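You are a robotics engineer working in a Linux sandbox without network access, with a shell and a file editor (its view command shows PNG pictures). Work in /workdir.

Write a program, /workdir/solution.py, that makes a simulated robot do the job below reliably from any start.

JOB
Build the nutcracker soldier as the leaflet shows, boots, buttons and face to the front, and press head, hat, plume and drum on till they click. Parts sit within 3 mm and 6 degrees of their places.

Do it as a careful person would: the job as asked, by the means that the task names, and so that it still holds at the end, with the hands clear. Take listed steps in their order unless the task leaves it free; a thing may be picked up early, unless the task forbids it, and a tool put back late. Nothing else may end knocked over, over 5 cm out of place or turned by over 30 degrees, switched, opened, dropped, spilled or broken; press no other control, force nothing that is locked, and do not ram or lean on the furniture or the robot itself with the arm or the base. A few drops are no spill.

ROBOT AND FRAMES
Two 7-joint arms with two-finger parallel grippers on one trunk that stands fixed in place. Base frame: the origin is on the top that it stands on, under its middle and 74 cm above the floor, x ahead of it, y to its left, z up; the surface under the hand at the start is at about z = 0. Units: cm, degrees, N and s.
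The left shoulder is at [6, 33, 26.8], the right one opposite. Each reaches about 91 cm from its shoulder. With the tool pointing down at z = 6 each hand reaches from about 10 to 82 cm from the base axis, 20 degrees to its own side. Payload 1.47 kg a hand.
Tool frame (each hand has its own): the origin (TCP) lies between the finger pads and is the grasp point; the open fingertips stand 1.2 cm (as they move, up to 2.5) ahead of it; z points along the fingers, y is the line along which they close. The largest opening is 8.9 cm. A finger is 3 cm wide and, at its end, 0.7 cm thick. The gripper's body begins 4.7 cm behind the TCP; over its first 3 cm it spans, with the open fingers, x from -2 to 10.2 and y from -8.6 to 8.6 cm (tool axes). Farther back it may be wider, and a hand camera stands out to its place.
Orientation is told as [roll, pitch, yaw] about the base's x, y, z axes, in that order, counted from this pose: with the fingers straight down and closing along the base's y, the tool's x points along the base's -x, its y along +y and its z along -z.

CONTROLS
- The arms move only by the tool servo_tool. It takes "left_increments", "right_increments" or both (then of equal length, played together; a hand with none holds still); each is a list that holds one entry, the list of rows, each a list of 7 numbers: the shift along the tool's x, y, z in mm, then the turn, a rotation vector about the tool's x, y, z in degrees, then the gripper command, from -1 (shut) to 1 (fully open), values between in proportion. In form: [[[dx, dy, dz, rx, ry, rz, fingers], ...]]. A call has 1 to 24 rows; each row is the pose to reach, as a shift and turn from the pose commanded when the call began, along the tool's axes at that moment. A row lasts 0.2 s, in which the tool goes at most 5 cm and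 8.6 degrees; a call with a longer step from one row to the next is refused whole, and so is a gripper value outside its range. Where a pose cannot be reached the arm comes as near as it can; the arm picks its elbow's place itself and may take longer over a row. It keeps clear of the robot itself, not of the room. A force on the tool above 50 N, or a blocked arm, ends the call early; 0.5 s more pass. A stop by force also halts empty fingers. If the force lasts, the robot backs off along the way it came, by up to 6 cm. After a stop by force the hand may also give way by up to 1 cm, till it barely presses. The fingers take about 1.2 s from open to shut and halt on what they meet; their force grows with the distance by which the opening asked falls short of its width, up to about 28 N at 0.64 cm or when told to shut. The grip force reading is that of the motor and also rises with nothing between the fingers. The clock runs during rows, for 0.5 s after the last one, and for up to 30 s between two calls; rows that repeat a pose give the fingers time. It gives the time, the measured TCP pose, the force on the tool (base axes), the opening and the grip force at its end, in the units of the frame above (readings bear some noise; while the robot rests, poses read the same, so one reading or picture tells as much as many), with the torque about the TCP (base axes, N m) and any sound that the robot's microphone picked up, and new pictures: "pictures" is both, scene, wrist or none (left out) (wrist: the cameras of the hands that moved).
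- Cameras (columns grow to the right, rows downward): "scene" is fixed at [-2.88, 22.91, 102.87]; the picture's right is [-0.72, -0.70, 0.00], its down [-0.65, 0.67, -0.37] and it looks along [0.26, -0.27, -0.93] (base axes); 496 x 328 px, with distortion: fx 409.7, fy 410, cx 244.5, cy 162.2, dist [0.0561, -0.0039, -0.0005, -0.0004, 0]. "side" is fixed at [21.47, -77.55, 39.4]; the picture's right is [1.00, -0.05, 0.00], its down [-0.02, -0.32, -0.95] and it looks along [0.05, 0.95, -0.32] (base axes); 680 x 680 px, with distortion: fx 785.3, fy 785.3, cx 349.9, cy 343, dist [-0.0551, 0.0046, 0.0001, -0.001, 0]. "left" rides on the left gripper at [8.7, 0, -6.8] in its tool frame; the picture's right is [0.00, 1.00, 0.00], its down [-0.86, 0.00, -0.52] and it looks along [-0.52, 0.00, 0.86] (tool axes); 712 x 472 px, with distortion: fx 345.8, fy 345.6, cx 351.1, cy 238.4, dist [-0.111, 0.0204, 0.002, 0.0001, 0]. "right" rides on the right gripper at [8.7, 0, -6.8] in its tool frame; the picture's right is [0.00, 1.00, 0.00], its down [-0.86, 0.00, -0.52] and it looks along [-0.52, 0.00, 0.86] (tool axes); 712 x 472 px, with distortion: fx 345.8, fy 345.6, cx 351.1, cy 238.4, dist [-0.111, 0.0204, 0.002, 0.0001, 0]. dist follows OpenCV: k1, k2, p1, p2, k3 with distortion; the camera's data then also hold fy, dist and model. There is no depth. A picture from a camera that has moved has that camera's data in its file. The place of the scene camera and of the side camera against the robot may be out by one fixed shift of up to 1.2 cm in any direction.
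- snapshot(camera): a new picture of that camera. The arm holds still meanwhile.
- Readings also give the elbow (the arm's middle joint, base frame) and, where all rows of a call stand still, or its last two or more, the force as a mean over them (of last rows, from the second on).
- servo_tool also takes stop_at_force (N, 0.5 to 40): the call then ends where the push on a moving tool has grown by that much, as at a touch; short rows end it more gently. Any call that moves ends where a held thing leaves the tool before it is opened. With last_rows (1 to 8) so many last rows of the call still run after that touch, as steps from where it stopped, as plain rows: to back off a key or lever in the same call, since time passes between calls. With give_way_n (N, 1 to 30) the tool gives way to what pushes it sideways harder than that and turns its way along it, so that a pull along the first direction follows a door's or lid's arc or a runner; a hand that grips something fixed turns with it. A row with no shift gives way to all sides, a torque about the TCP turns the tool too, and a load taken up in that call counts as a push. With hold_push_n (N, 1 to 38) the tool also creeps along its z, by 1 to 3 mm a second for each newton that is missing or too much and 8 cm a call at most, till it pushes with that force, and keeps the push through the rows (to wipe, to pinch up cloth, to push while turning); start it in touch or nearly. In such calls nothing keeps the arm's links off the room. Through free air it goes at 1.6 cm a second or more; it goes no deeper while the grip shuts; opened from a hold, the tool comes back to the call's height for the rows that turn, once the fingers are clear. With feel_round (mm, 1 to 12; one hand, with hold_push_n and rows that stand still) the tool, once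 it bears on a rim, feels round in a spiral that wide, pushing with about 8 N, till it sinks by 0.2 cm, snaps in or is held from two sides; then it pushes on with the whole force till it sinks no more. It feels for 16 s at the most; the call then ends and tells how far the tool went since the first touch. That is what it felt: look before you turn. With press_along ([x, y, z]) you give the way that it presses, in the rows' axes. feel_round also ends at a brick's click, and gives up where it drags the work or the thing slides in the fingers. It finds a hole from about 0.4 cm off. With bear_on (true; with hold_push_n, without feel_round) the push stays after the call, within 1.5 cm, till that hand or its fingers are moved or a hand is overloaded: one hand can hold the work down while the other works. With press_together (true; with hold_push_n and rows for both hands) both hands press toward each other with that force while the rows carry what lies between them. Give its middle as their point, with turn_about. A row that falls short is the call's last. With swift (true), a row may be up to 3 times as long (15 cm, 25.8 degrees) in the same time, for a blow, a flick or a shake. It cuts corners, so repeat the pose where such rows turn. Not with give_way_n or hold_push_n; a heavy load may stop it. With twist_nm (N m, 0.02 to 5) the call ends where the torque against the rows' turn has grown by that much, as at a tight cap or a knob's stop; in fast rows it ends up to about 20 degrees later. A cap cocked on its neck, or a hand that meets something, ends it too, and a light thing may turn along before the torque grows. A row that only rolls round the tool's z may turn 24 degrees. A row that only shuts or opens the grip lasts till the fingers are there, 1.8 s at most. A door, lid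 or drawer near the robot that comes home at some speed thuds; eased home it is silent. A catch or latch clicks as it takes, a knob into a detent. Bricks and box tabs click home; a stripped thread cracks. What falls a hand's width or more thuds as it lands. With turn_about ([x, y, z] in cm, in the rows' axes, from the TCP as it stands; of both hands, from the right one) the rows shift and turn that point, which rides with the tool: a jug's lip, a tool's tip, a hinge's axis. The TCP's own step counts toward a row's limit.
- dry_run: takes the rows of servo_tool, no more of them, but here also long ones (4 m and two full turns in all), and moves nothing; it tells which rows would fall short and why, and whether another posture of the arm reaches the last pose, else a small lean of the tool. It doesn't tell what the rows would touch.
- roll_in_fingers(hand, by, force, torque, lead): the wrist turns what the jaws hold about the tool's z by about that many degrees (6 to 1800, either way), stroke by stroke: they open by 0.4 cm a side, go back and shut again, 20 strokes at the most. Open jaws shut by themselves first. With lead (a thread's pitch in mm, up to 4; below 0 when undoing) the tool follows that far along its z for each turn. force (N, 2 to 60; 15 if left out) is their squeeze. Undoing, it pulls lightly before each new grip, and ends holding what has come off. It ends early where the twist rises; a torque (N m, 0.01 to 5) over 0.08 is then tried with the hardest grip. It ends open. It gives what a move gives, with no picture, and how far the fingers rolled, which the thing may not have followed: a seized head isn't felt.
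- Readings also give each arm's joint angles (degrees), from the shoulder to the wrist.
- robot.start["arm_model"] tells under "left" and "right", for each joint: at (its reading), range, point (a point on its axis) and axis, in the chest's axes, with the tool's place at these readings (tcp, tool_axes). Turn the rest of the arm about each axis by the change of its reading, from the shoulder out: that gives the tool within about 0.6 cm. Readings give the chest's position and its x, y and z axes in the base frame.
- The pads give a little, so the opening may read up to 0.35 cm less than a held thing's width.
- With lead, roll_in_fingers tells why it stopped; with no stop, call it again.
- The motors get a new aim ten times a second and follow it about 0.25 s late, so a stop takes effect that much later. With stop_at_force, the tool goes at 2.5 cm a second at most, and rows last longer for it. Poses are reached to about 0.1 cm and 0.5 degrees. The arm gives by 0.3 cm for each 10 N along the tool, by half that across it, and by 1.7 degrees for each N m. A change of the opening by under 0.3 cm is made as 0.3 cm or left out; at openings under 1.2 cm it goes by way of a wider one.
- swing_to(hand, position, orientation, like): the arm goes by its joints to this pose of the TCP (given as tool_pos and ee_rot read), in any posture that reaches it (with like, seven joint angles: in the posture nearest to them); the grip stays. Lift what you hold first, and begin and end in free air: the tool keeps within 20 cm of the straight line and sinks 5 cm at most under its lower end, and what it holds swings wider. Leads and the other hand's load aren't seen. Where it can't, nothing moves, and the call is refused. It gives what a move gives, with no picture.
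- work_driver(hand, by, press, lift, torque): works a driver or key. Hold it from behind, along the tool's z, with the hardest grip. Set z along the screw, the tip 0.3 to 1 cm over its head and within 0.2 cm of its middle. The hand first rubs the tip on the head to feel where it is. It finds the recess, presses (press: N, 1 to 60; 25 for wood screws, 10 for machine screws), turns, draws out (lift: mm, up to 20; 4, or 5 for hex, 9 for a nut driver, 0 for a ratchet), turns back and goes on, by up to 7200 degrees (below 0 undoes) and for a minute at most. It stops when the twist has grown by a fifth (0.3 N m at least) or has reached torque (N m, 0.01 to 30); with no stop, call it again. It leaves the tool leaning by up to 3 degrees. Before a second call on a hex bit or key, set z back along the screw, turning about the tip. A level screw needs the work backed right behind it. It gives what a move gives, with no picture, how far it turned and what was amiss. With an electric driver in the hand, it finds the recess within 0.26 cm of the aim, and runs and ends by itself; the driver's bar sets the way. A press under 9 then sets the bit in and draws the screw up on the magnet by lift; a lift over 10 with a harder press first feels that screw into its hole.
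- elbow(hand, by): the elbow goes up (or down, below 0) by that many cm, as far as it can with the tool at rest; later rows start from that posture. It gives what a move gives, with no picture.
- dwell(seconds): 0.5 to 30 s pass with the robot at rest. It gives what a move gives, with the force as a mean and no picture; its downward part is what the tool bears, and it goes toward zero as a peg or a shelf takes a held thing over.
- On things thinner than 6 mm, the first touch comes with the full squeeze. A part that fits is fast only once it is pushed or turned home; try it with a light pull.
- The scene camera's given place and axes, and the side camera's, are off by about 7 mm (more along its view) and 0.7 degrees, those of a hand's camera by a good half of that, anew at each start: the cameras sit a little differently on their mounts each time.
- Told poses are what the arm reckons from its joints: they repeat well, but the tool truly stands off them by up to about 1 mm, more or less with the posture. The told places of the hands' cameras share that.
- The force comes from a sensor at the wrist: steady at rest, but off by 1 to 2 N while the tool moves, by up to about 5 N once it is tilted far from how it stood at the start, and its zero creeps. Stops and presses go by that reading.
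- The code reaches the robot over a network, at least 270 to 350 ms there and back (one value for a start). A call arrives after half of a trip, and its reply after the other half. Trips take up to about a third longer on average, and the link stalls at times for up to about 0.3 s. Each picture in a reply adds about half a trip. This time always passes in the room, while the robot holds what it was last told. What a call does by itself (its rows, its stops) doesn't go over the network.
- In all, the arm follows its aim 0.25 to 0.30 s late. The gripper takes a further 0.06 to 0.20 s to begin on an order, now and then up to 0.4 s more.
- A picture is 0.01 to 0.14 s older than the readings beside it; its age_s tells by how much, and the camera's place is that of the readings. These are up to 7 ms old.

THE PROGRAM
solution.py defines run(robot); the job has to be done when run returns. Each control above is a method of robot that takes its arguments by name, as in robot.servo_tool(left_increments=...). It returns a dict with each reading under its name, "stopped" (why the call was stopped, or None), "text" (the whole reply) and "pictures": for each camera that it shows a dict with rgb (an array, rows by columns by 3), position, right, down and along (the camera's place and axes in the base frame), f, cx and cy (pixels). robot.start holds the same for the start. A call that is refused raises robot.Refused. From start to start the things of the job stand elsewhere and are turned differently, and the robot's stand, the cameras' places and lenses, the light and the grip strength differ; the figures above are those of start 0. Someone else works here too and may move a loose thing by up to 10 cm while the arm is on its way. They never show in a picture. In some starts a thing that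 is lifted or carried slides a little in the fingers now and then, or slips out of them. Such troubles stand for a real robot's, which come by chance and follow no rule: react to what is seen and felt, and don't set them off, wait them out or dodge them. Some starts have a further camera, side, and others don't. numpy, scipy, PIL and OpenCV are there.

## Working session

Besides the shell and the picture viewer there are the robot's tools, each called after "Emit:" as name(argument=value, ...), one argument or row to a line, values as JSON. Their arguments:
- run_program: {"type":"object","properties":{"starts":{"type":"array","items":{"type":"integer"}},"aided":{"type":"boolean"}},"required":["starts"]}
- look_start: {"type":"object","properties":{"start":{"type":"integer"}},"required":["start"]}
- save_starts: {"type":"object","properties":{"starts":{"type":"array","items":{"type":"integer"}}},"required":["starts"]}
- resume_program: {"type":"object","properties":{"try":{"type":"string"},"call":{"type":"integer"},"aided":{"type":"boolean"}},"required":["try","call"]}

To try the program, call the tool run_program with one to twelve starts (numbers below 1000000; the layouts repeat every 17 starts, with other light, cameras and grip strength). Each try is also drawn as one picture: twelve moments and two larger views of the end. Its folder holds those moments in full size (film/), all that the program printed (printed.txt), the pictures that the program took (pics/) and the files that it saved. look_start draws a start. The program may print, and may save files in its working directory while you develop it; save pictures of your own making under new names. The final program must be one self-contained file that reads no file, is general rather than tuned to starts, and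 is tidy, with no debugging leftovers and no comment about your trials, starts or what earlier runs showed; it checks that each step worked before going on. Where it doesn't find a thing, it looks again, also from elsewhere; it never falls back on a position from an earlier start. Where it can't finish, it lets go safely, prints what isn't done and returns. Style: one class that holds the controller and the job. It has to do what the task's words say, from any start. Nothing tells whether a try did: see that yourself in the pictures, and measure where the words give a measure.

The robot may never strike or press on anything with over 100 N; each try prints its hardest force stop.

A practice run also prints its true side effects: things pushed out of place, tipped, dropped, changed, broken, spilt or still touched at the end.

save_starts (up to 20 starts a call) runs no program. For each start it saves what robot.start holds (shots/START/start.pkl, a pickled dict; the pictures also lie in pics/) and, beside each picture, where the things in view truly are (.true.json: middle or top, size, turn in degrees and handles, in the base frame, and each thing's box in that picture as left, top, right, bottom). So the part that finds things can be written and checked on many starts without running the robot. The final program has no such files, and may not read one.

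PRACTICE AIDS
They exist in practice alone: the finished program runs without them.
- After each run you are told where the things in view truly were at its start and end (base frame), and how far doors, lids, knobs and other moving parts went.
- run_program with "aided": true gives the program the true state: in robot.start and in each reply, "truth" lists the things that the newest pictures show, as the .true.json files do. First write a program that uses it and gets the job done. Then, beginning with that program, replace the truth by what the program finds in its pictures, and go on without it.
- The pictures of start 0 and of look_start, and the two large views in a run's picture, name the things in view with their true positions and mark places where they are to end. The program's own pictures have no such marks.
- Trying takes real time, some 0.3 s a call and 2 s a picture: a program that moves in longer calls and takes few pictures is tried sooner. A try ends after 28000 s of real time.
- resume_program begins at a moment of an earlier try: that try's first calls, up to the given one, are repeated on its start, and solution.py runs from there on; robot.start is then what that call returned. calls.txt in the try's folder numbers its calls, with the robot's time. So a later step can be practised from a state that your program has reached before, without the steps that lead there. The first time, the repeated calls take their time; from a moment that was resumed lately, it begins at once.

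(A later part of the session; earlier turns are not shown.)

View /workdir/view/a.png

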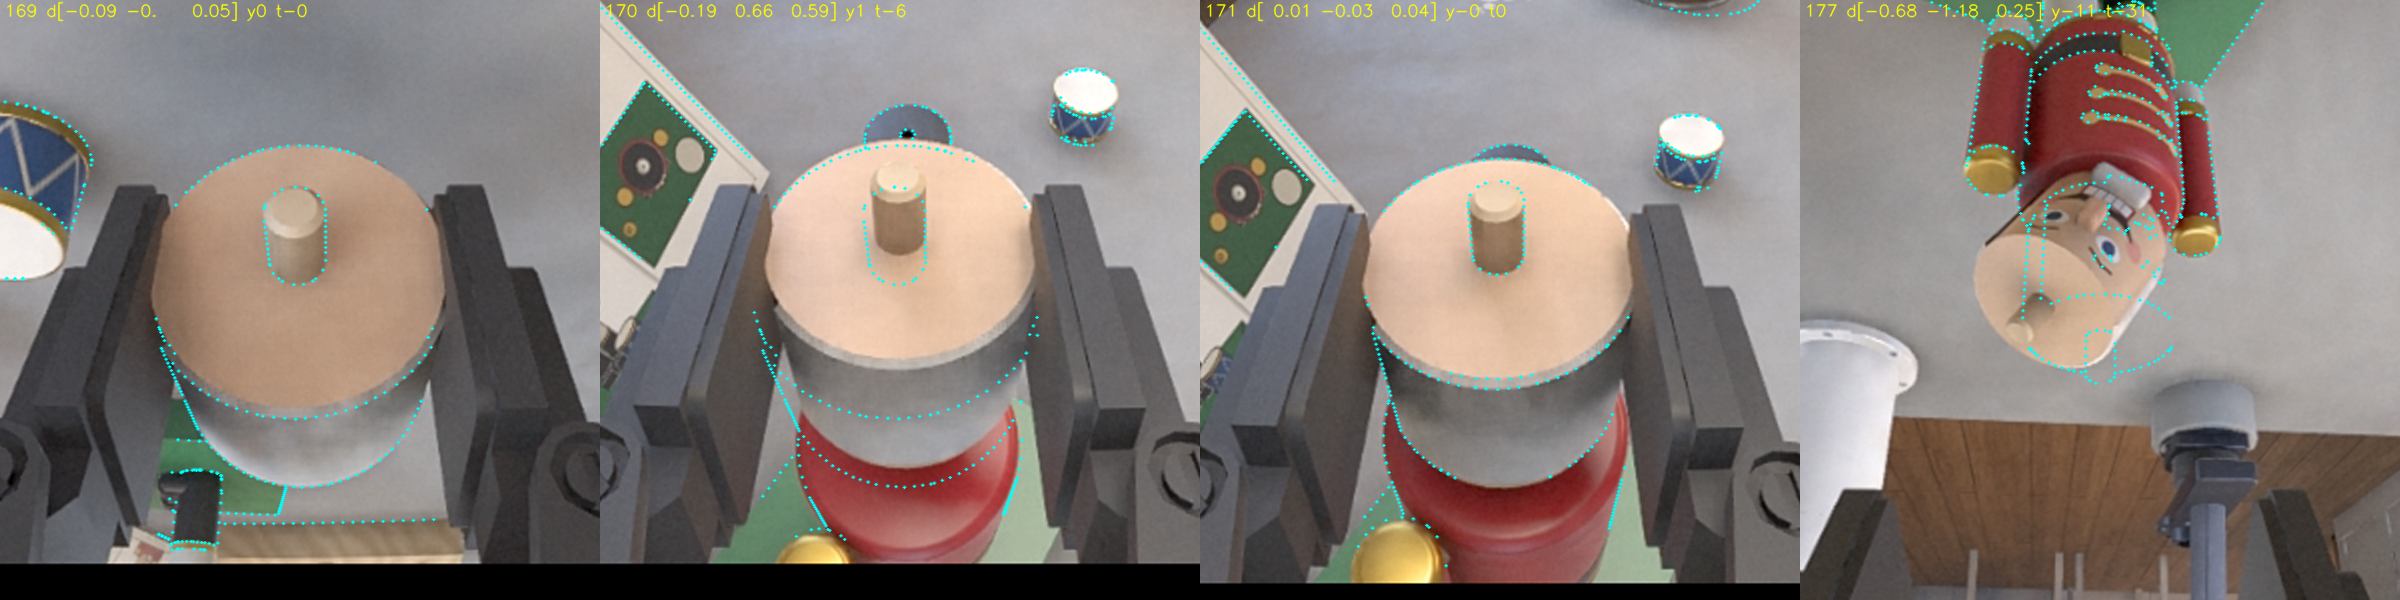

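```bash
cd /workdir/runs; for f in 02[456]_* 03*; do [ -f $f/notes.txt ] && echo $f $(grep -E "^[0-9]+ [0-9]+ head (in |home|stirred|audit head)" $f/notes.txt | head -5 | sed -E 's/.* head in .*\] /in /; s/.* head (home|stirred)/\1/; s/.*audit head [0-9.]+ \[ *[-0-9.]+ +[-0-9.]+ +([-0-9.]+) *\] t ([0-9.]+).*/A \1 t\2/'); done | cut -c1-110 | paste - - | cut -c1-220
```

```text
024_start1000 in 1.39 stirred 1.39 in 1.39 stirred 1.38 in 0.97	024_start1001 in 0.91 home 0.52 A 0.65 t0.8 A 0.07 t0.4
024_start1002	024_start1003 in 0.96 home 0.51 A 0.54 t0.3 A 0.03 t0.4
024_start1004	024_start1005 in 1.30 stirred 1.29 in 1.30 stirred 1.31 in 1.28
024_start1006 in 0.99 home 0.57 A 0.56 t0.1 A 0.04 t0.1	024_start1007 in 0.93 home 0.62 A 0.56 t0.2 A 0.03 t0.2
024_start106 in 0.99 home 0.58 A 0.49 t0.2 A 0.03 t0.2	024_start109 in 0.94 home 0.81 A 0.58 t0.0 A -0.01 t0.0
025_start0	026_start1002
026_start1004 in 0.96 home 0.51 A 0.54 t0.3 A 0.58 t0.3 A 0. t0.2	026_start1005 in 0.42 home 0.42 in 0.98 home 0.80 A 0.65 t0.2
026_start1008 in 0.94 home 0.84 A 0.64 t0.1 A 0.01 t0.1	026_start1009 in 0.92 home 0.68 A 0.52 t0.2 A -0.05 t0.2
026_start101 in 0.94 home 0.54 A 0.49 t0.4 A 0. t0.4	026_start103 in 0.93 home 0.78 A 0.6 t0.4 A -0.02 t0.2
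026_start105 in 0.94 home 0.50 A 0.55 t0.1 A 0.02 t0.3	026_start106 in 0.96 home 0.53 A 0.49 t0.3 A -0. t0.2
026_start109 in 0.04 home 0.05 in 0.92 home 0.51 A 0.45 t0.2	030_start101
030_start1010 in 0.96 home 0.51 A 0.56 t0.2 A 0.04 t0.3	030_start1011 in 0.90 home 0.71 A 0.71 t0.2 A 0.03 t0.3
030_start1012	030_start106 in 0.95 home 0.55 A 0.52 t0.2 A 0.01 t0.2
030_start107 in 0.98 home 0.57 A 0.55 t0.1 A 0.01 t0.2	030_start108 in 0.96 home 0.79 A 0.62 t0.2 A 0.02 t0.2
030_start110 in 0.91 home 0.48 A 0.53 t0.2 A 0.01 t0.2	030_start111 in 0.92 home 0.75 A 0.61 t0.3 A 0.01 t0.2
030_start112 in 0.93 home 0.76 A 0.73 t0.2 A 0.05 t0.3	031_start1006 in 0.98 home 0.77 A 0.62 t0.6 A 0.05 t0.4
031_start101	031_start1012 in 0.98 home 0.79 A 0.65 t0.2 A -0.01 t0.1
031_start103 in 0.93 home 0.75 A 0.59 t0.4 A -0.03 t0.1	031_start105 in 0.93 home 0.52 A 0.55 t0.4 A 0.07 t0.4
031_start106 in 0.96 home 0.51 A 0.56 t0.1 A -0.02 t0.1	031_start107 in 0.94 home 0.60 A 0.58 t0.3 A 0. t0.3
031_start108 in 0.94 home 0.81 A 0.61 t0.3 A -0.02 t0.3	031_start110 in 0.95 home 0.51 A 0.5 t0.1 A 0. t0.2
031_start112 in 0.90 home 0.51 A 0.51 t0.1 A 0.03 t0.3	032_start1013 in 0.92 home 0.53 A 0.53 t0.1 A 0.05 t0.3
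032_start1014	032_start1015 in 0.95 home 0.59 A 0.49 t0.4 A -0.06 t0.2
032_start113 in 0.91 home 0.52 A 0.54 t0.2 A 0.05 t0.3	032_start114 in 0.99 home 0.55 A 0.53 t0.2 A -0.01 t0.2
032_start115 in 0.98 home 0.83 A 0.64 t0.2 A -0.03 t0.1	032_start116 in 0.96 home 0.54 A 0.63 t0.2 A 0.02 t0.3
032_start117 in 0.95 home 0.87	032_start118 in 0.94 home 0.81 A 0.62 t1.4 A 0.06 t1.0
032_start119 in 0.97 home 0.55 A 0.54 t0.5 A 0.02 t0.4	
```

```bash
cd /workdir/dev; ls; wc -l p*.py; ls ../runs | tail -15
```

```text
__pycache__
au.py
bak.sh
c1.py
c2.py
c3.py
c4.py
cal0.pkl
cal14.pkl
cal15.pkl
cal16.pkl
cal2.pkl
cal3.pkl
cal4.pkl
cal9.pkl
chk.py
core.py
dev.py
dims.py
e.py
e1.py
e10.py
e11.py
e12.py
e13.py
e14.py
e15.py
e16.py
e17.py
e18.py
e2.py
e3.py
e4.py
e5.py
e6.py
e7.py
e8.py
e9.py
e_.py
ed.py
ex.py
fb.py
final.py
final_023.py
full.py
lay0.pkl
lay1.pkl
lay10.pkl
lay11.pkl
lay12.pkl
lay13.pkl
lay14.pkl
lay15.pkl
lay16.pkl
lay2.pkl
lay3.pkl
lay4.pkl
lay5.pkl
lay6.pkl
lay8.pkl
lay9.pkl
lg.py
mem.py
mem2.py
mk.sh
mont.py
notes.txt
o1
o2
p0_head.py
p0b_shapes.py
p1_class.py
p2_motion.py
p3_vision.py
p4_job.py
p5_do.py
q1.py
q10.py
q11.py
q12.py
q13.py
q14.py
q15.py
q16.py
q17.py
q18.py
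q19.py
q2.py
q20.py
q21.py
q22.py
q23.py
q24.py
q25.py
q26.py
q27.py
q28.py
q29.py
q3.py
q30.py
q31.py
q32.py
q33.py
q34.py
q35.py
q36.py
q37.py
q38.py
q39.py
q4.py
q40.py
q41.py
q42.py
q43.py
q44.py
q45.py
q46.py
q47.py
q48.py
q49.py
q5.py
q6.py
q7.py
q8.py
q9.py
res.py
resume.txt
rows.pkl
rows2.pkl
rp.py
shapes0.py
st.py
stub.py
survey.py
t1.py
t10.py
t11.py
t12.py
t13.py
t14.py
t15.py
t16.py
t17.py
t2.py
t3.py
t4.py
t5.py
t6.py
t7.py
t8.py
t9.py
te.py
tm.py
tour.py
tp.py
tq.py
tq2.py
tq3.py
tr.py
tr2.py
truth.py
tt.py
tv.py
tva.sh
vis0.py
x1.py
x2.py
   277 p0_head.py
   462 p0b_shapes.py
    21 p1_class.py
   407 p2_motion.py
   308 p3_vision.py
   379 p4_job.py
   563 p5_do.py
  2417 total
031_start106
031_start107
031_start108
031_start110
031_start112
032_start1013
032_start1014
032_start1015
032_start113
032_start114
032_start115
032_start116
032_start117
032_start118
032_start119
```

```bash
cd /workdir/dev; cat p5_do.py
```

```text
    # ---------------------------------------------------------------------------- taking

    def start_of(self, hand, paths, costs):
        """Goes to the start of the best of these paths, for a picture; gives its index or None."""
        self.park(OTHER[hand])
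        plan = self.cheapest(hand, paths, costs, self.carried_balls(hand), self.robot_balls(OTHER[hand]))
        return plan.index if plan and self.travel(hand, plan, "wrist") else None

    def back_off(self, hand, distance):
        self.move(hand, [self.aim[hand] @ shift(z=-distance)], pace=1.0)

    def take(self, thing, plan):
        """Grips a part as planned; tells whether it is in the hand."""
        hand, width, planned = plan.hand, thing.shape.width, thing.pose @ plan.grasp
        thing.gape = plan.gape
        self.set_fingers(hand, width + thing.gape)
        if self.start_of(hand, self.pick_paths(thing, planned[None]), np.zeros(1)) is None:
            self.failures.append((hand, planned))
            return False
        self.inspect(thing, self.observe(hand))
        distance, angle = gap(planned, thing.pose @ plan.grasp)
        self.note('inspect', '%.2f %.1f' % (distance, angle), [t.name for t in self.lost_things()])
        if self.lost_things() or distance > 0.4 or angle > 6:
            return False
        path = self.pick_paths(thing, (thing.pose @ plan.grasp)[None])[0]
        self.move(hand, path[1:3], pace=2.5, pictures="wrist")
        if self.arrived(hand, path[2]):
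            thing.lost = not thing.seat and self.has_moved(thing, self.picture(hand))
            if thing.lost:
                self.note('moved late')
                self.back_off(hand, 4.0)
                return False
            untouched = self.move(hand, path[3:4], pace=0.5, stop_at_force=6)
            if untouched and self.arrived(hand, path[3]):
                self.set_fingers(hand, 0.0)
                if -0.45 < self.opening(hand) - width < 0.3:
                    thing.hand, thing.gripped, thing.views, thing.studied = hand, width, [], False
                    thing.grip = thing.taken = self.centred(thing)
                    return True
                self.set_fingers(hand, width + thing.gape)
                untouched = False
            thing.lost = not (untouched or thing.seat)
            self.move(hand, path[1:2], pace=1.0)
        self.note('take failed', self.opening(hand))
        self.failures.append((hand, planned))
        return False

    def centred(self, thing):
        """A part's place in the hand once the fingers have pushed its axis to their middle."""
        into_tool = inverse(self.tool(thing.hand))
        found = into_tool @ self.held(thing).frame
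        axis = unit(found[:3, 2] * [1, 0, 1])
        wanted = frame(np.cross(Y, axis), Y, axis, found[:3, 3] * [1, 0, 1])
        return wanted @ inverse(found) @ into_tool @ thing.pose

    def let_go(self, thing, pose):
        """Opens the hand that holds a part, which then stands at this pose, and draws back."""
        hand, thing.hand = thing.hand, None
        self.shift_stack(thing, pose)
        if thing.kind == "staff":
            self.set_fingers(hand, thing.shape.width + EASING)
        self.set_fingers(hand, thing.shape.width + RELEASE)
        self.back_off(hand, 6.0)

    # --------------------------------------------------------------------------- placing

    def deviation(self, part, seat):
        """How a part is off a seat: the shift of its joint, its tilt and its spin."""
        joint = shift(z=part.shape.joint)
        off = inverse(self.goal(seat) @ joint) @ part.pose @ joint
        return off[:3, 3], angle_between(off[:3, 2], Z), np.degrees(np.arctan2(off[1, 0], off[0, 0]))

    def short_of(self, part, seat):
        """How far a part still is from home, along its joint."""
        joint = (0, 0, part.shape.joint)
        return self.way_out(seat) @ (transform(part.pose, joint) - transform(self.goal(seat), joint))

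    def carry_to(self, thing, seats):
        """Carries a held part to over the handiest of the seats; gives it and the part's turn in it."""
        hand, options, paths, costs = thing.hand, [], [], []
        for seat in seats:
            twirls = spins(Z, AZIMUTHS if seat.any_spin or (thing.shape.turns_freely and seat.base) else [0])
            tools = self.goal(seat) @ twirls @ inverse(thing.grip)
            options += [(seat, twirl) for twirl in twirls]
            paths += list(self.place_paths(seat, tools))
            costs += list(self.tightness(tools, thing, RELEASE, 0.0))
        index = self.start_of(hand, np.array(paths), np.array(costs)) if options else None
        return None if index is None or not thing.hand else options[index]

    def line_up(self, thing, seat, twirl, offset):
        """Brings a held part just before its seat by sight; gives the tool's pose for it at home."""
        hand = thing.hand
        for look in range(4):
            view = self.observe(hand)
            self.check_grip(thing, view)
            seen = not seat.base or self.check_base(seat, view)
            home = moved_by(self.goal(seat) @ twirl @ inverse(thing.grip), offset)
            hover = self.place_paths(seat, home[None])[0, 1]
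            self.note('line', seen, untwist(inverse(self.goal(seat) @ twirl) @ thing.pose), untwist(inverse(thing.taken) @ thing.grip))
            if not seen or self.tightness(home, thing, RELEASE, -0.1) == np.inf:
                return None
            distance, angle = gap(self.aim[hand], hover)
            if look and distance < 0.07 and angle < 1.5:
                break
            if not (self.move(hand, [hover], pace=0.6, pictures="wrist", stop_at_force=5) and thing.hand):
                return None
        return home

    def lower_in(self, thing, seat, home):
        """Lowers a held part into its joint, and stirs it where it meets the rim; tells whether it went in."""
        hand, rim, rest = thing.hand, max(seat.depth - 0.3, 0.5), self.force(thing.hand)
        self.move(hand, [moved_by(home, (seat.depth - 0.45) * Z)], pace=0.15, stop_at_force=3)
        self.note('in', untwist(inverse(home) @ self.tool(hand)), '%.2f' % self.short_of(thing, seat))
        if thing.hand and rim < self.short_of(thing, seat) < seat.depth + 0.2:
            self.servo(hand, moved_by([self.aim[hand]] * len(STIRRING), STIRRING), pictures="none",
                       hold_push_n=max(3 + float(rest[2]), 1), press_along=(-self.aim[hand][2, :3]).tolist())
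            self.note('stirred', '%.2f' % self.short_of(thing, seat))
        if not thing.hand or self.short_of(thing, seat) > rim:
            return False
        self.move(hand, [moved_by(home, -0.1 * Z)], pace=0.15, stop_at_force=4)
        self.note('home', '%.2f' % self.short_of(thing, seat))
        return bool(thing.hand)

    def slide_in(self, thing, seat, home):
        """Slides an arm's peg into the coat, watching that the figure does not give way instead.

        Tells whether it went in far enough to hold. Pulling a tight peg out again would lift the coat.
        """
        hand, coat, way = thing.hand, self.things[seat.base], self.way_out(seat)
        upright, foot = coat.pose, self.things["plinth"].pose @ shift(0, 0.8, PLINTH_TOP)
        leaning = Record(things=[coat], frame=foot, slack=(0.05, 0.05, 0.02, 0.5, 2.0, 0.1))
        for left in (1.2, 0.8, 0.35, -0.1):
            self.move(hand, [moved_by(home, left * way)], pace=0.15, pictures="wrist", stop_at_force=5)
            if not thing.hand:
                break
            view = self.picture(hand)
            self.backdrop([view])
            self.fit([leaning], [view], (20, 10, 4, 2))
            short = self.short_of(thing, seat)
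            self.note('slide', left, '%.2f' % short, untwist(inverse(upright) @ coat.pose), self.force(hand))
            if short - left > 0.33:
                break
        coat.pose = upright
        if thing.hand and 0.2 < short < 0.75:
            self.move(hand, [moved_by(home, short * way)], pace=0.15)
        return bool(thing.hand) and short < 0.75

    def press(self, hand, home, most):
        """Presses down, from a touch near the tool's home pose, till a click; tells if there was one."""
        snaps, rest = self.snaps, self.force(hand)
        for _ in range(9):
            offset = self.tool(hand)[:3, 3] - home[:3, 3]
            if self.snaps > snaps or self.force(hand)[2] - rest[2] > most or offset[2] < -0.8:
                break
            self.move(hand, [moved_by(self.aim[hand], [*(-0.7 * offset[:2]), -0.17])], pace=0.1)
            self.note('press', self.tool(hand)[:3, 3] - home[:3, 3], self.force(hand) - rest, self.state.get('heard'))
        self.move(hand, [moved_by(home, (self.tool(hand)[2, 3] - home[2, 3] + 0.05) * Z)], pace=0.3)
        return self.snaps > snaps

    def put(self, thing, seats):
        """Puts a held part into one of the seats and lets go; tells whether that worked."""
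        hand, chosen = thing.hand, self.carry_to(thing, seats)
        if not chosen:
            return False
        (seat, twirl), snaps = chosen, self.snaps
        sideways = thing.kind == "arm" and seat.base == "coat"
        for offset, spin in ARM_TRIES if sideways else PEG_TRIES:
            home = self.line_up(thing, seat, twirl @ turn(Z, spin), self.things["plinth"].pose[:3, :3] @ offset)
            if home is None:
                return False
            if (self.slide_in if sideways else self.lower_in)(thing, seat, home):
                break
            self.move(hand, self.place_paths(seat, home[None])[0, 1:2], pace=0.3, pictures="wrist")
            if not thing.hand:
                return False
        else:
            return False
        if seat.clicks and thing.shape.turns_freely and self.snaps == snaps:
            self.press(hand, home, 13)
        if not thing.hand:
            return False
        thing.clicked, short = seat.clicks and self.snaps > snaps, self.short_of(thing, seat)
        self.let_go(thing, moved_by(self.goal(seat) @ twirl, short * (short > 0.2) * self.way_out(seat)))
        if any(seat is each for each in STEPS[thing.kind]):
            thing.seat, thing.fault, thing.corrections = seat, 0.0, 0
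        else:
            thing.lost = True
        return True

    def set_down(self, thing):
        """Lowers a held part onto the table in the open, as it hangs, and lets go."""
        hand, balls = thing.hand, self.carried_balls(thing.hand)
        tools = spins(Z, AZIMUTHS) @ self.tool(hand)
        tools[:, :3, 3] = 0
        tools[:, 2, 3] = (balls[:, 3] - transform(tools, balls[:, :3])[..., 2]).max(-1)
        tools = np.reshape([spot @ tools for spot in self.open_spots(thing)], (-1, 4, 4))
        paths = np.stack([moved_by(tools, 3 * Z), moved_by(tools, 0.5 * Z)], 1)
        self.start_of(hand, paths, np.where(self.room(paths[:, 1], balls) > 0.2, 0.0, np.inf))
        height = (transform(self.tool(hand), balls[:, :3])[:, 2] - balls[:, 3]).min()
        self.move(hand, [moved_by(self.aim[hand], -(height + 0.3) * Z)], pace=0.4, stop_at_force=3)
        if thing.hand:
            self.let_go(thing, shift(*thing.pose[:2, 3]))
        thing.seat, thing.lost = None, True

    def empty_hands(self):
        """Fingers that have lost a part may have shut on its peg: then it is set down."""
        while self.dropped:
            hand, thing = self.dropped.pop()
            self.call("dwell", seconds=2.0)
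            if self.opening(hand) > 0.4:
                self.note('CAUGHT', thing.name, self.opening(hand))
                pads = transform(inverse(thing.grip), (0, 0, fingertip(0.8) - 1.2))
                thing.grip = thing.grip @ shift(z=pads[2] - thing.shape.height + 0.6)
                thing.hand, thing.gripped = hand, self.opening(hand)
                self.set_down(thing)

    def deliver(self, thing, seat):
        """Lifts a gripped part and puts it into a seat, or else down in a safe place."""
        hand = thing.hand
        self.move(hand, [moved_by(self.aim[hand], 4 * Z)], pace=1.0, pictures="wrist")
        if thing.hand:
            self.measure_grip(thing)
        for _ in range(2):
            if not thing.hand or self.put(thing, [seat]):
                return
            self.note('put failed')
            if thing.hand:
                self.move(hand, [moved_by(self.aim[hand], 1.5 * self.way_out(seat) + 3 * Z)], pace=1.0)
                self.audit(self.things["plinth"])
                self.recover()
        self.failures.append((hand, self.goal(seat) @ inverse(thing.grip)))
        if thing.hand and not self.put(thing, self.stands(thing)) and thing.hand:
            self.set_down(thing)

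    def reach_for(self, thing, paths, costs, opening, least=0.15):
        """Takes the handier hand, with this opening, along the best of these paths (n, 3, 4, 4) to
        its second pose, from which on it may touch the thing; gives the plan, or None.

        The hand keeps at least so much room from all other things.
        """
        balls = hand_balls(opening)
        room = self.room(paths[:, 1], balls)
        paths, costs, room = paths[room > 0.15], costs[room > 0.15], room[room > 0.15]
        if not len(paths):
            return None
        for tools in densify(paths[:, 1::-1], 1.5, 15.0).swapaxes(0, 1):
            clear = room > 0.15
            room[clear] = np.minimum(room[clear], self.room(tools[clear], balls))
        for tools in densify(paths, 1.5, 15.0).swapaxes(0, 1):
            clear = room > 0.15
            others = self.room(tools[clear], balls, [thing.name])
            room[clear] = np.minimum(room[clear], others) * (others > least)
        costs = np.where(room > 0.15, costs - room, np.inf)
        plans = [self.cheapest(hand, paths, costs, balls, self.parked_balls(OTHER[hand])) for hand in HANDS]
        plan = min(filter(None, plans), key=lambda each: each.cost + self.parked(each.hand), default=None)
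        self.note('reach', thing.name, np.isfinite(costs).sum(), plan and (plan.hand, round(plan.cost, 1), plan.index))
        if not plan or plan.cost > MARGINAL - 5:
            return None
        self.set_fingers(plan.hand, opening)
        if self.start_of(plan.hand, plan.path[None], np.zeros(1)) is None:
            return None
        return plan if self.move(plan.hand, plan.path[1:2], pace=1.0, stop_at_force=4) else None

    def pushes(self, thing):
        """The level shifts by which a part can slide, each with a cost that falls with the room it gains."""
        balls = self.load_balls(thing, thing.pose)
        slabs = [self.things[name] for name in ("rack", "plinth")]
        beneath = [slab.name for slab in slabs if floor_under(self.middle(thing), [slab])]
        obstacles = self.obstacles([thing.name] + beneath) + STAND
        lengths = np.arange(13.0)
        shifts = spins(Z, AZIMUTHS)[:, None, :3, 0] * lengths[:, None]
        room = (distance_to(obstacles, shifts[:, :, None] + balls[:, :3]) - balls[:, 3]).min(-1)
        ends = self.middle(thing) + shifts
< truncated lines 274-284 >
...oices = [(0, 0, roll) for roll in range(0, 360, 45)]
        choices += product(range(0, 360, 30), (25, 45, 65), range(0, 360, 90))
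        tools = np.array([turn(Z, toward) @ turn(Y, lean) @ turn(Z, roll) @ TOOL_DOWN @ shift(z=0.3 - fingertip(0.0))
                          for toward, lean, roll in choices])
        balls = hand_balls(0.0)
        lifts = 0.25 + (balls[:, 3] - transform(tools, balls[:, :3])[..., 2]).max(-1)
        tools[:, 2, 3] += floor + lifts
        return tools[lifts < 1.6], np.array(choices)[lifts < 1.6, 1]

    def shove(self, thing):
        """Pushes a part that cannot be gripped where it lies to a freer place, with shut fingertips."""
        corners = transform(thing.pose, thing.shape.corners)
        hands, leans = self.pushing_poses(corners[:, 2].min())
        middle, bounds, paths, costs = self.middle(thing), placed(thing.shape.bounds, thing.pose), [], []
        self.cramped.append(middle)
        for (push, cost), apart in product(self.pushes(thing), (1.3, 2.1)):
            way, across = unit(push), unit(np.cross(Z, push))
            extent = (corners - middle) @ across
            glancing = np.abs(np.sin(2 * np.radians(angle_between(way, thing.pose[:3, 2]))))
            for aside in np.linspace(extent.min(), extent.max(), 7):
                line = middle + aside * across + np.outer(np.arange(-14, 8, 0.2), way)
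                tools = moved_by(hands, line[np.argmax(distance_to(bounds, line) < apart) - 1] * [1, 1, 0])
                paths.append(np.stack([tools @ shift(z=-5.0), tools, moved_by(tools, push + (apart - 1) * way)], 1))
                costs.append(cost + 0.4 * abs(aside) + 4 * (aside / np.ptp(extent)) ** 2 + glancing + leans / 100)
        plan = paths and self.reach_for(thing, np.concatenate(paths), np.concatenate(costs), 0.0)
        if plan:
            start = self.tool(plan.hand)[:3, 3]
            self.move(plan.hand, plan.path[2:], pace=0.4, stop_at_force=6)
            pushed = self.tool(plan.hand)[:3, 3] - start
            self.note('SHOVE', thing.name, self.middle(thing), pushed)
            thing.pose = moved_by(thing.pose, pushed * [1, 1, 0])
            self.move(plan.hand, plan.path[1::-1], pace=1.0, stop_at_force=6)

    def press_with_fingertips(self, thing):
        """Presses a part home from above."""
        height, opening = PRESS_AT[thing.kind]
        tools = thing.pose @ shift(z=height) @ spins(Z, AZIMUTHS) @ TOOL_DOWN @ shift(z=-fingertip(opening))
        paths = np.stack([moved_by(tools, 4 * Z), moved_by(tools, 0.8 * Z), tools], 1)
        plan = self.reach_for(thing, paths, np.zeros(len(paths)), opening)
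        if plan:
            hand, snaps = plan.hand, self.snaps
            self.move(hand, plan.path[2:], pace=0.15, stop_at_force=3)
            thing.clicked = self.snaps > snaps or self.press(hand, plan.path[2], 30)
            self.shift_stack(thing, moved_by(thing.pose, -thing.clicked * self.short_of(thing, thing.seat) * Z))
            self.back_off(hand, 5.0)

    def nudge(self, arm):
        """Pushes an arm's shoulder home, or else its hand under the shoulder, with an edge of the shut fingertips.

        They meet a shoulder where it has sagged to and lead it onto the line of its hole, lest the peg jam.
        """
        goal, radius, away = self.goal(arm.seat), arm.shape.width / 2, self.deviation(arm, arm.seat)[0]
        spot, swung = goal @ shift(radius - 0.1, 0, arm.shape.joint), transform(inverse(goal) @ arm.pose, Z)[1]
        if away[0] < 0.5 * abs(swung):
            spot, away = goal @ turn(Z, np.copysign(90, swung)) @ shift(radius, 0, 1.0), abs(swung) * X
        self.note('nudge', '%.2f %.2f' % (self.short_of(arm, arm.seat), swung))
        choices = product(range(-90, 91, 15), range(45, 91, 15), range(0, 360, 90))
        tools = np.array([spot @ turn(X, lean) @ turn(Y, slant) @ shift((0.7 if roll % 180 else 1.5) * (slant < 90))
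                          @ turn(Z, roll) @ TOOL_DOWN @ shift(z=-fingertip(0.0)) for lean, slant, roll in choices])
        before = moved_by(tools, spot[:3, :3] @ (away + 0.6 * X))
        plan = self.reach_for(arm, np.stack([before @ shift(z=-4.0), before, tools], 1), np.zeros(len(tools)), 0.0)
        if plan:
            steps = np.array([away, 0.6 * away * X, (0, 0, 0)]) @ spot[:3, :3].T
            self.move(plan.hand, moved_by([plan.path[2]] * 3, steps), pace=0.1, stop_at_force=4)
            self.move(plan.hand, plan.path[1:2], pace=0.1)
            self.back_off(plan.hand, 4.0)

    def stand_up(self, staff):
        """Grips the staff as it leans in its hole, brings it upright and eases the fingers off it."""
        upright = self.goal(staff.seat) @ turn(Z, self.deviation(staff, staff.seat)[2])
        choices = np.array([(height, side * slant, azimuth) for (height, slant), side, azimuth
                            in product(STAFF_HOLDS, (-1, 1), AZIMUTHS)])
        tools = np.array([staff.pose @ shift(z=height) @ turn(Z, azimuth) @ turn(Y, slant) @ TOOL_DOWN
                          @ shift(z=0.7 - fingertip(0.6)) for height, slant, azimuth in choices])
        paths = np.stack([tools @ shift(z=-6.0), tools, tools], 1)
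        plan = self.reach_for(staff, paths, -0.15 * choices[:, 0], 2.0, least=0.35)
        if plan:
            self.set_fingers(plan.hand, 0.0)
            self.note('standup', self.opening(plan.hand), np.round(plan.path[1][2, 2:], 2))
            self.move(plan.hand, [upright @ inverse(staff.pose) @ self.aim[plan.hand]], pace=0.1)
            self.set_fingers(plan.hand, self.opening(plan.hand) + EASING)
            self.set_fingers(plan.hand, 2.0)
            self.shift_stack(staff, upright)
            self.back_off(plan.hand, 6.0)

    def straighten(self, thing):
        """Grips a part that is in its seat, and turns and pushes it to its place; tells whether it got hold of it."""
        thing.gape = RELEASE
        seat, plan = thing.seat, self.plan_transfer(thing, [thing.seat])
        self.note('straighten', plan and round(plan.cost, 1))
        if not (plan and (plan.cost < 5 or thing.fault > 1) and self.take(thing, plan)):
            return False
        twirl = turn(Z, self.deviation(thing, seat)[2] * thing.shape.turns_freely)
        pose = moved_by(self.goal(seat) @ twirl, seat.clicks * self.short_of(thing, seat) * Z)
        home = moved_by(pose @ inverse(thing.grip), 0.07 * Z)
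        self.move(plan.hand, [home], pace=0.3, stop_at_force=8)
        self.move(plan.hand, [moved_by(home, -0.15 * self.way_out(seat))], pace=0.15, stop_at_force=6)
        if thing.hand:
            self.let_go(thing, pose)
        return True

    def correct(self, thing):
        """Sets right what is amiss with a seated part. An arm that stands a little off is first just nudged."""
        short = self.short_of(thing, thing.seat)
        if not self.crooked(thing):
            self.press_with_fingertips(thing)
        elif thing.kind == "staff" and short < 0.2:
            self.stand_up(thing)
        elif thing.kind != "arm":
            self.straighten(thing)
        elif (0.08 < short < 0.85 and thing.corrections % 3 < 2) or not self.straighten(thing):
            self.nudge(thing)

    # ------------------------------------------------------------------------- the job

    def audit(self, thing):
        """Looks at the figure from its front and measures a part, or for the plinth all parts."""
        plinth = self.things["plinth"]
        whole, front = thing is plinth, np.degrees(np.arctan2(*plinth.pose[1::-1, 1]))
        target = transform(thing.pose, (0, 0, 10.0 if whole else min(thing.shape.height / 2, 2.5)))
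        views = self.views_of(target, front + np.array([-25, 25]), 35, 27 if whole else 20)
        if not views:
            return
        self.backdrop(views)
        plinth.lost = self.fit([self.at_rest(plinth)], views, (8, 4, 2))[0] < 0.4
        for part in [] if plinth.lost else self.stack(plinth)[1:]:
            if part.seat and (whole or part is thing or (thing.seat and part.name == thing.seat.base)):
                self.measure(part, views)

    def best_fit(self, part, poses, views):
        """Fits a seated part from each of the poses and keeps the best; gives its share of edges found."""
        fits = []
        for pose in poses:
            self.shift_stack(part, pose)
            group = self.at_rest(part)
            fits.append((self.fit([group], views, (8, 4, 2))[0], group.score, part.pose))
        share, _, pose = max(fits, key=lambda each: each[1])
        self.shift_stack(part, pose)
        return share

    def measure(self, part, views):
        """Finds what share of its tolerance a seated part is off its place, or that it is gone."""
        goal = self.goal(part.seat)
        share = self.best_fit(part, [part.pose, goal], views)
        if share < 0.7 or part.kind == "staff":
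            share = self.best_fit(part, [part.pose] + [goal @ off for off in ASKEW.get(part.kind, [])], views)
        if part.kind in ("leg", "head") and not part.clicked:
            share = self.find_spin(part, views, self.at_rest)
        if share < 0.45 and any(self.has_moved(part, view) for view in views):
            self.note('gone', part.name, share)
            for rider in self.stack(part):
                rider.seat, rider.clicked, rider.lost = None, False, True
            return
        away, tilt, spin = self.deviation(part, part.seat)
        waits = part.seat.clicks and not part.clicked
        middle = transform(inverse(goal), self.middle(part)) - part.shape.height / 2 * Z
        part.fault = max(*np.linalg.norm(np.array([away, middle]) * [1, 1, not waits], axis=1) / 0.3,
                         np.hypot(tilt, spin * (not part.shape.turns_freely)) / 6)
        part.views = list(views) if self.needs_work(part) else []
        self.note('audit', part.name, '%.2f' % share, away, 't %.1f s %.1f' % (tilt, spin * (not part.shape.turns_freely)), '%.2f' % part.fault)
        if part.fault < 0.8 and not self.needs_work(part):
            self.shift_stack(part, goal @ turn(Z, spin))

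    def crooked(self, part):
        """Whether a seated part is worth a correction. The parts that others are lined up with are
        set closely while they can still be reached, and so are the arms and the staff, which sag."""
        next_one = {"leg": "coat", "coat": "head", "head": "hat"}.get(part.kind)
        close = 0.45 if next_one and not self.things[next_one].seat else 0.55 if part.kind in ASKEW else 0.8
        return part.fault > (close if part.corrections < 3 else 0.8) and part.corrections < 7 and not part.clicked

    def needs_work(self, part):
        return not part.seat or self.crooked(part) or (part.seat.clicks and not part.clicked and part.corrections < 10)

    def transfer(self, thing, seats):
        """Takes a loose part one step nearer to its seat."""
        plans = []
        for gape in (GAPE, NARROW_GAPE):
            if all(plan.cost > MARGINAL for plan in plans):
                thing.gape = gape
                plans += filter(None, [self.plan_step(thing, seats)])
        plan = min(plans, key=lambda each: each.cost - 6 * each.gape, default=None)
        self.note('plan', plan and (plan.gape, plan.hand, plan.seat.base, round(plan.cost, 1), untwist(plan.grasp)))
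        if not plan:
            self.shove(thing)
            thing.lost = True
        elif self.take(thing, plan):
            self.deliver(thing, plan.seat)

    def work_on(self, thing, seats):
        """Does the next thing that this part needs."""
        if not thing.seat:
            if not thing.studied:
                self.study(thing)
            if not thing.lost:
                self.transfer(thing, seats)
        else:
            self.correct(thing)
            thing.corrections += 1
        if thing.seat:
            self.audit(thing)

    def look_round(self):
        for hand in HANDS:
            self.move(hand, [moved_by(self.aim[hand], max(37 - self.aim[hand][2, 3], 0.1) * Z)])
        views = self.survey()
        self.find_all(views)
        for _ in range(3):
            if self.lost_things():
                views = []
            if not self.recover():
                return
            top = transform(self.things["plinth"].pose, (0, 0, PLINTH_TOP))
            for hand in HANDS:
                views += self.views_of(top, (0, 180), 80, 14, [hand]) + self.views_of(top, (45,), 35, 20, [hand])
            if not self.lost_things():
                break
        self.calibrate(views, (8, 4, 2, 2))
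        self.note('mount', *[untwist(inverse(CAMERA_MOUNT) @ self.mount[hand]) for hand in HANDS])

    def next_part(self):
        """The first part in the leaflet's order that needs work, with the seats it may take."""
        for kind in STEPS:
            parts = [thing for thing in self.things.values() if thing.kind == kind and self.needs_work(thing)]
            for part in parts:
                if part.seat:
                    return part, [part.seat]
            if parts:
                return self.first_of(parts, self.free_seats(parts[0]))
        return None, []

    def build(self):
        """Works through the leaflet. The whole figure is checked before the staff stands in
        the way of an arm, and at the end."""
        checked = False
        for _ in range(30):
            self.checkpoint('next')
            if not self.recover():
                return
            thing, seats = self.next_part()
            if not checked and (not thing or (thing.kind == "staff" and not thing.seat)):
                self.audit(self.things["plinth"])
                checked = True
                continue
            if not thing or not self.see_through(thing, seats):
                return
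            checked = False

    def see_through(self, thing, seats):
        """Works on a part till it needs no more; tells whether the job can go on."""
        for _ in range(14):
            self.checkpoint(thing.name)
            self.work_on(thing, seats)
            if thing.hand or not self.recover():
                return False
            if not self.needs_work(thing):
                break
        return bool(thing.seat)

    def finish(self):
        """Puts down what the hands still hold, takes them clear and tells how the job stands."""
        for hand in HANDS:
            if self.load(hand):
                self.set_down(self.load(hand))
            self.park(hand)
        undone = [thing.name for thing in self.things.values() if thing.kind in STEPS
                  and (not thing.seat or thing.fault > 1 or thing.clicked != thing.seat.clicks)]
        print("Not done: " + ", ".join(undone) if undone else "The soldier is built.")

    def do_job(self):
        try:
            self.look_round()
            self.build()
        except self.robot.Refused as refusal:
            print("A call was refused:", refusal)
        finally:
            self.finish()


def run(robot):
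    Builder(robot).do_job()
```

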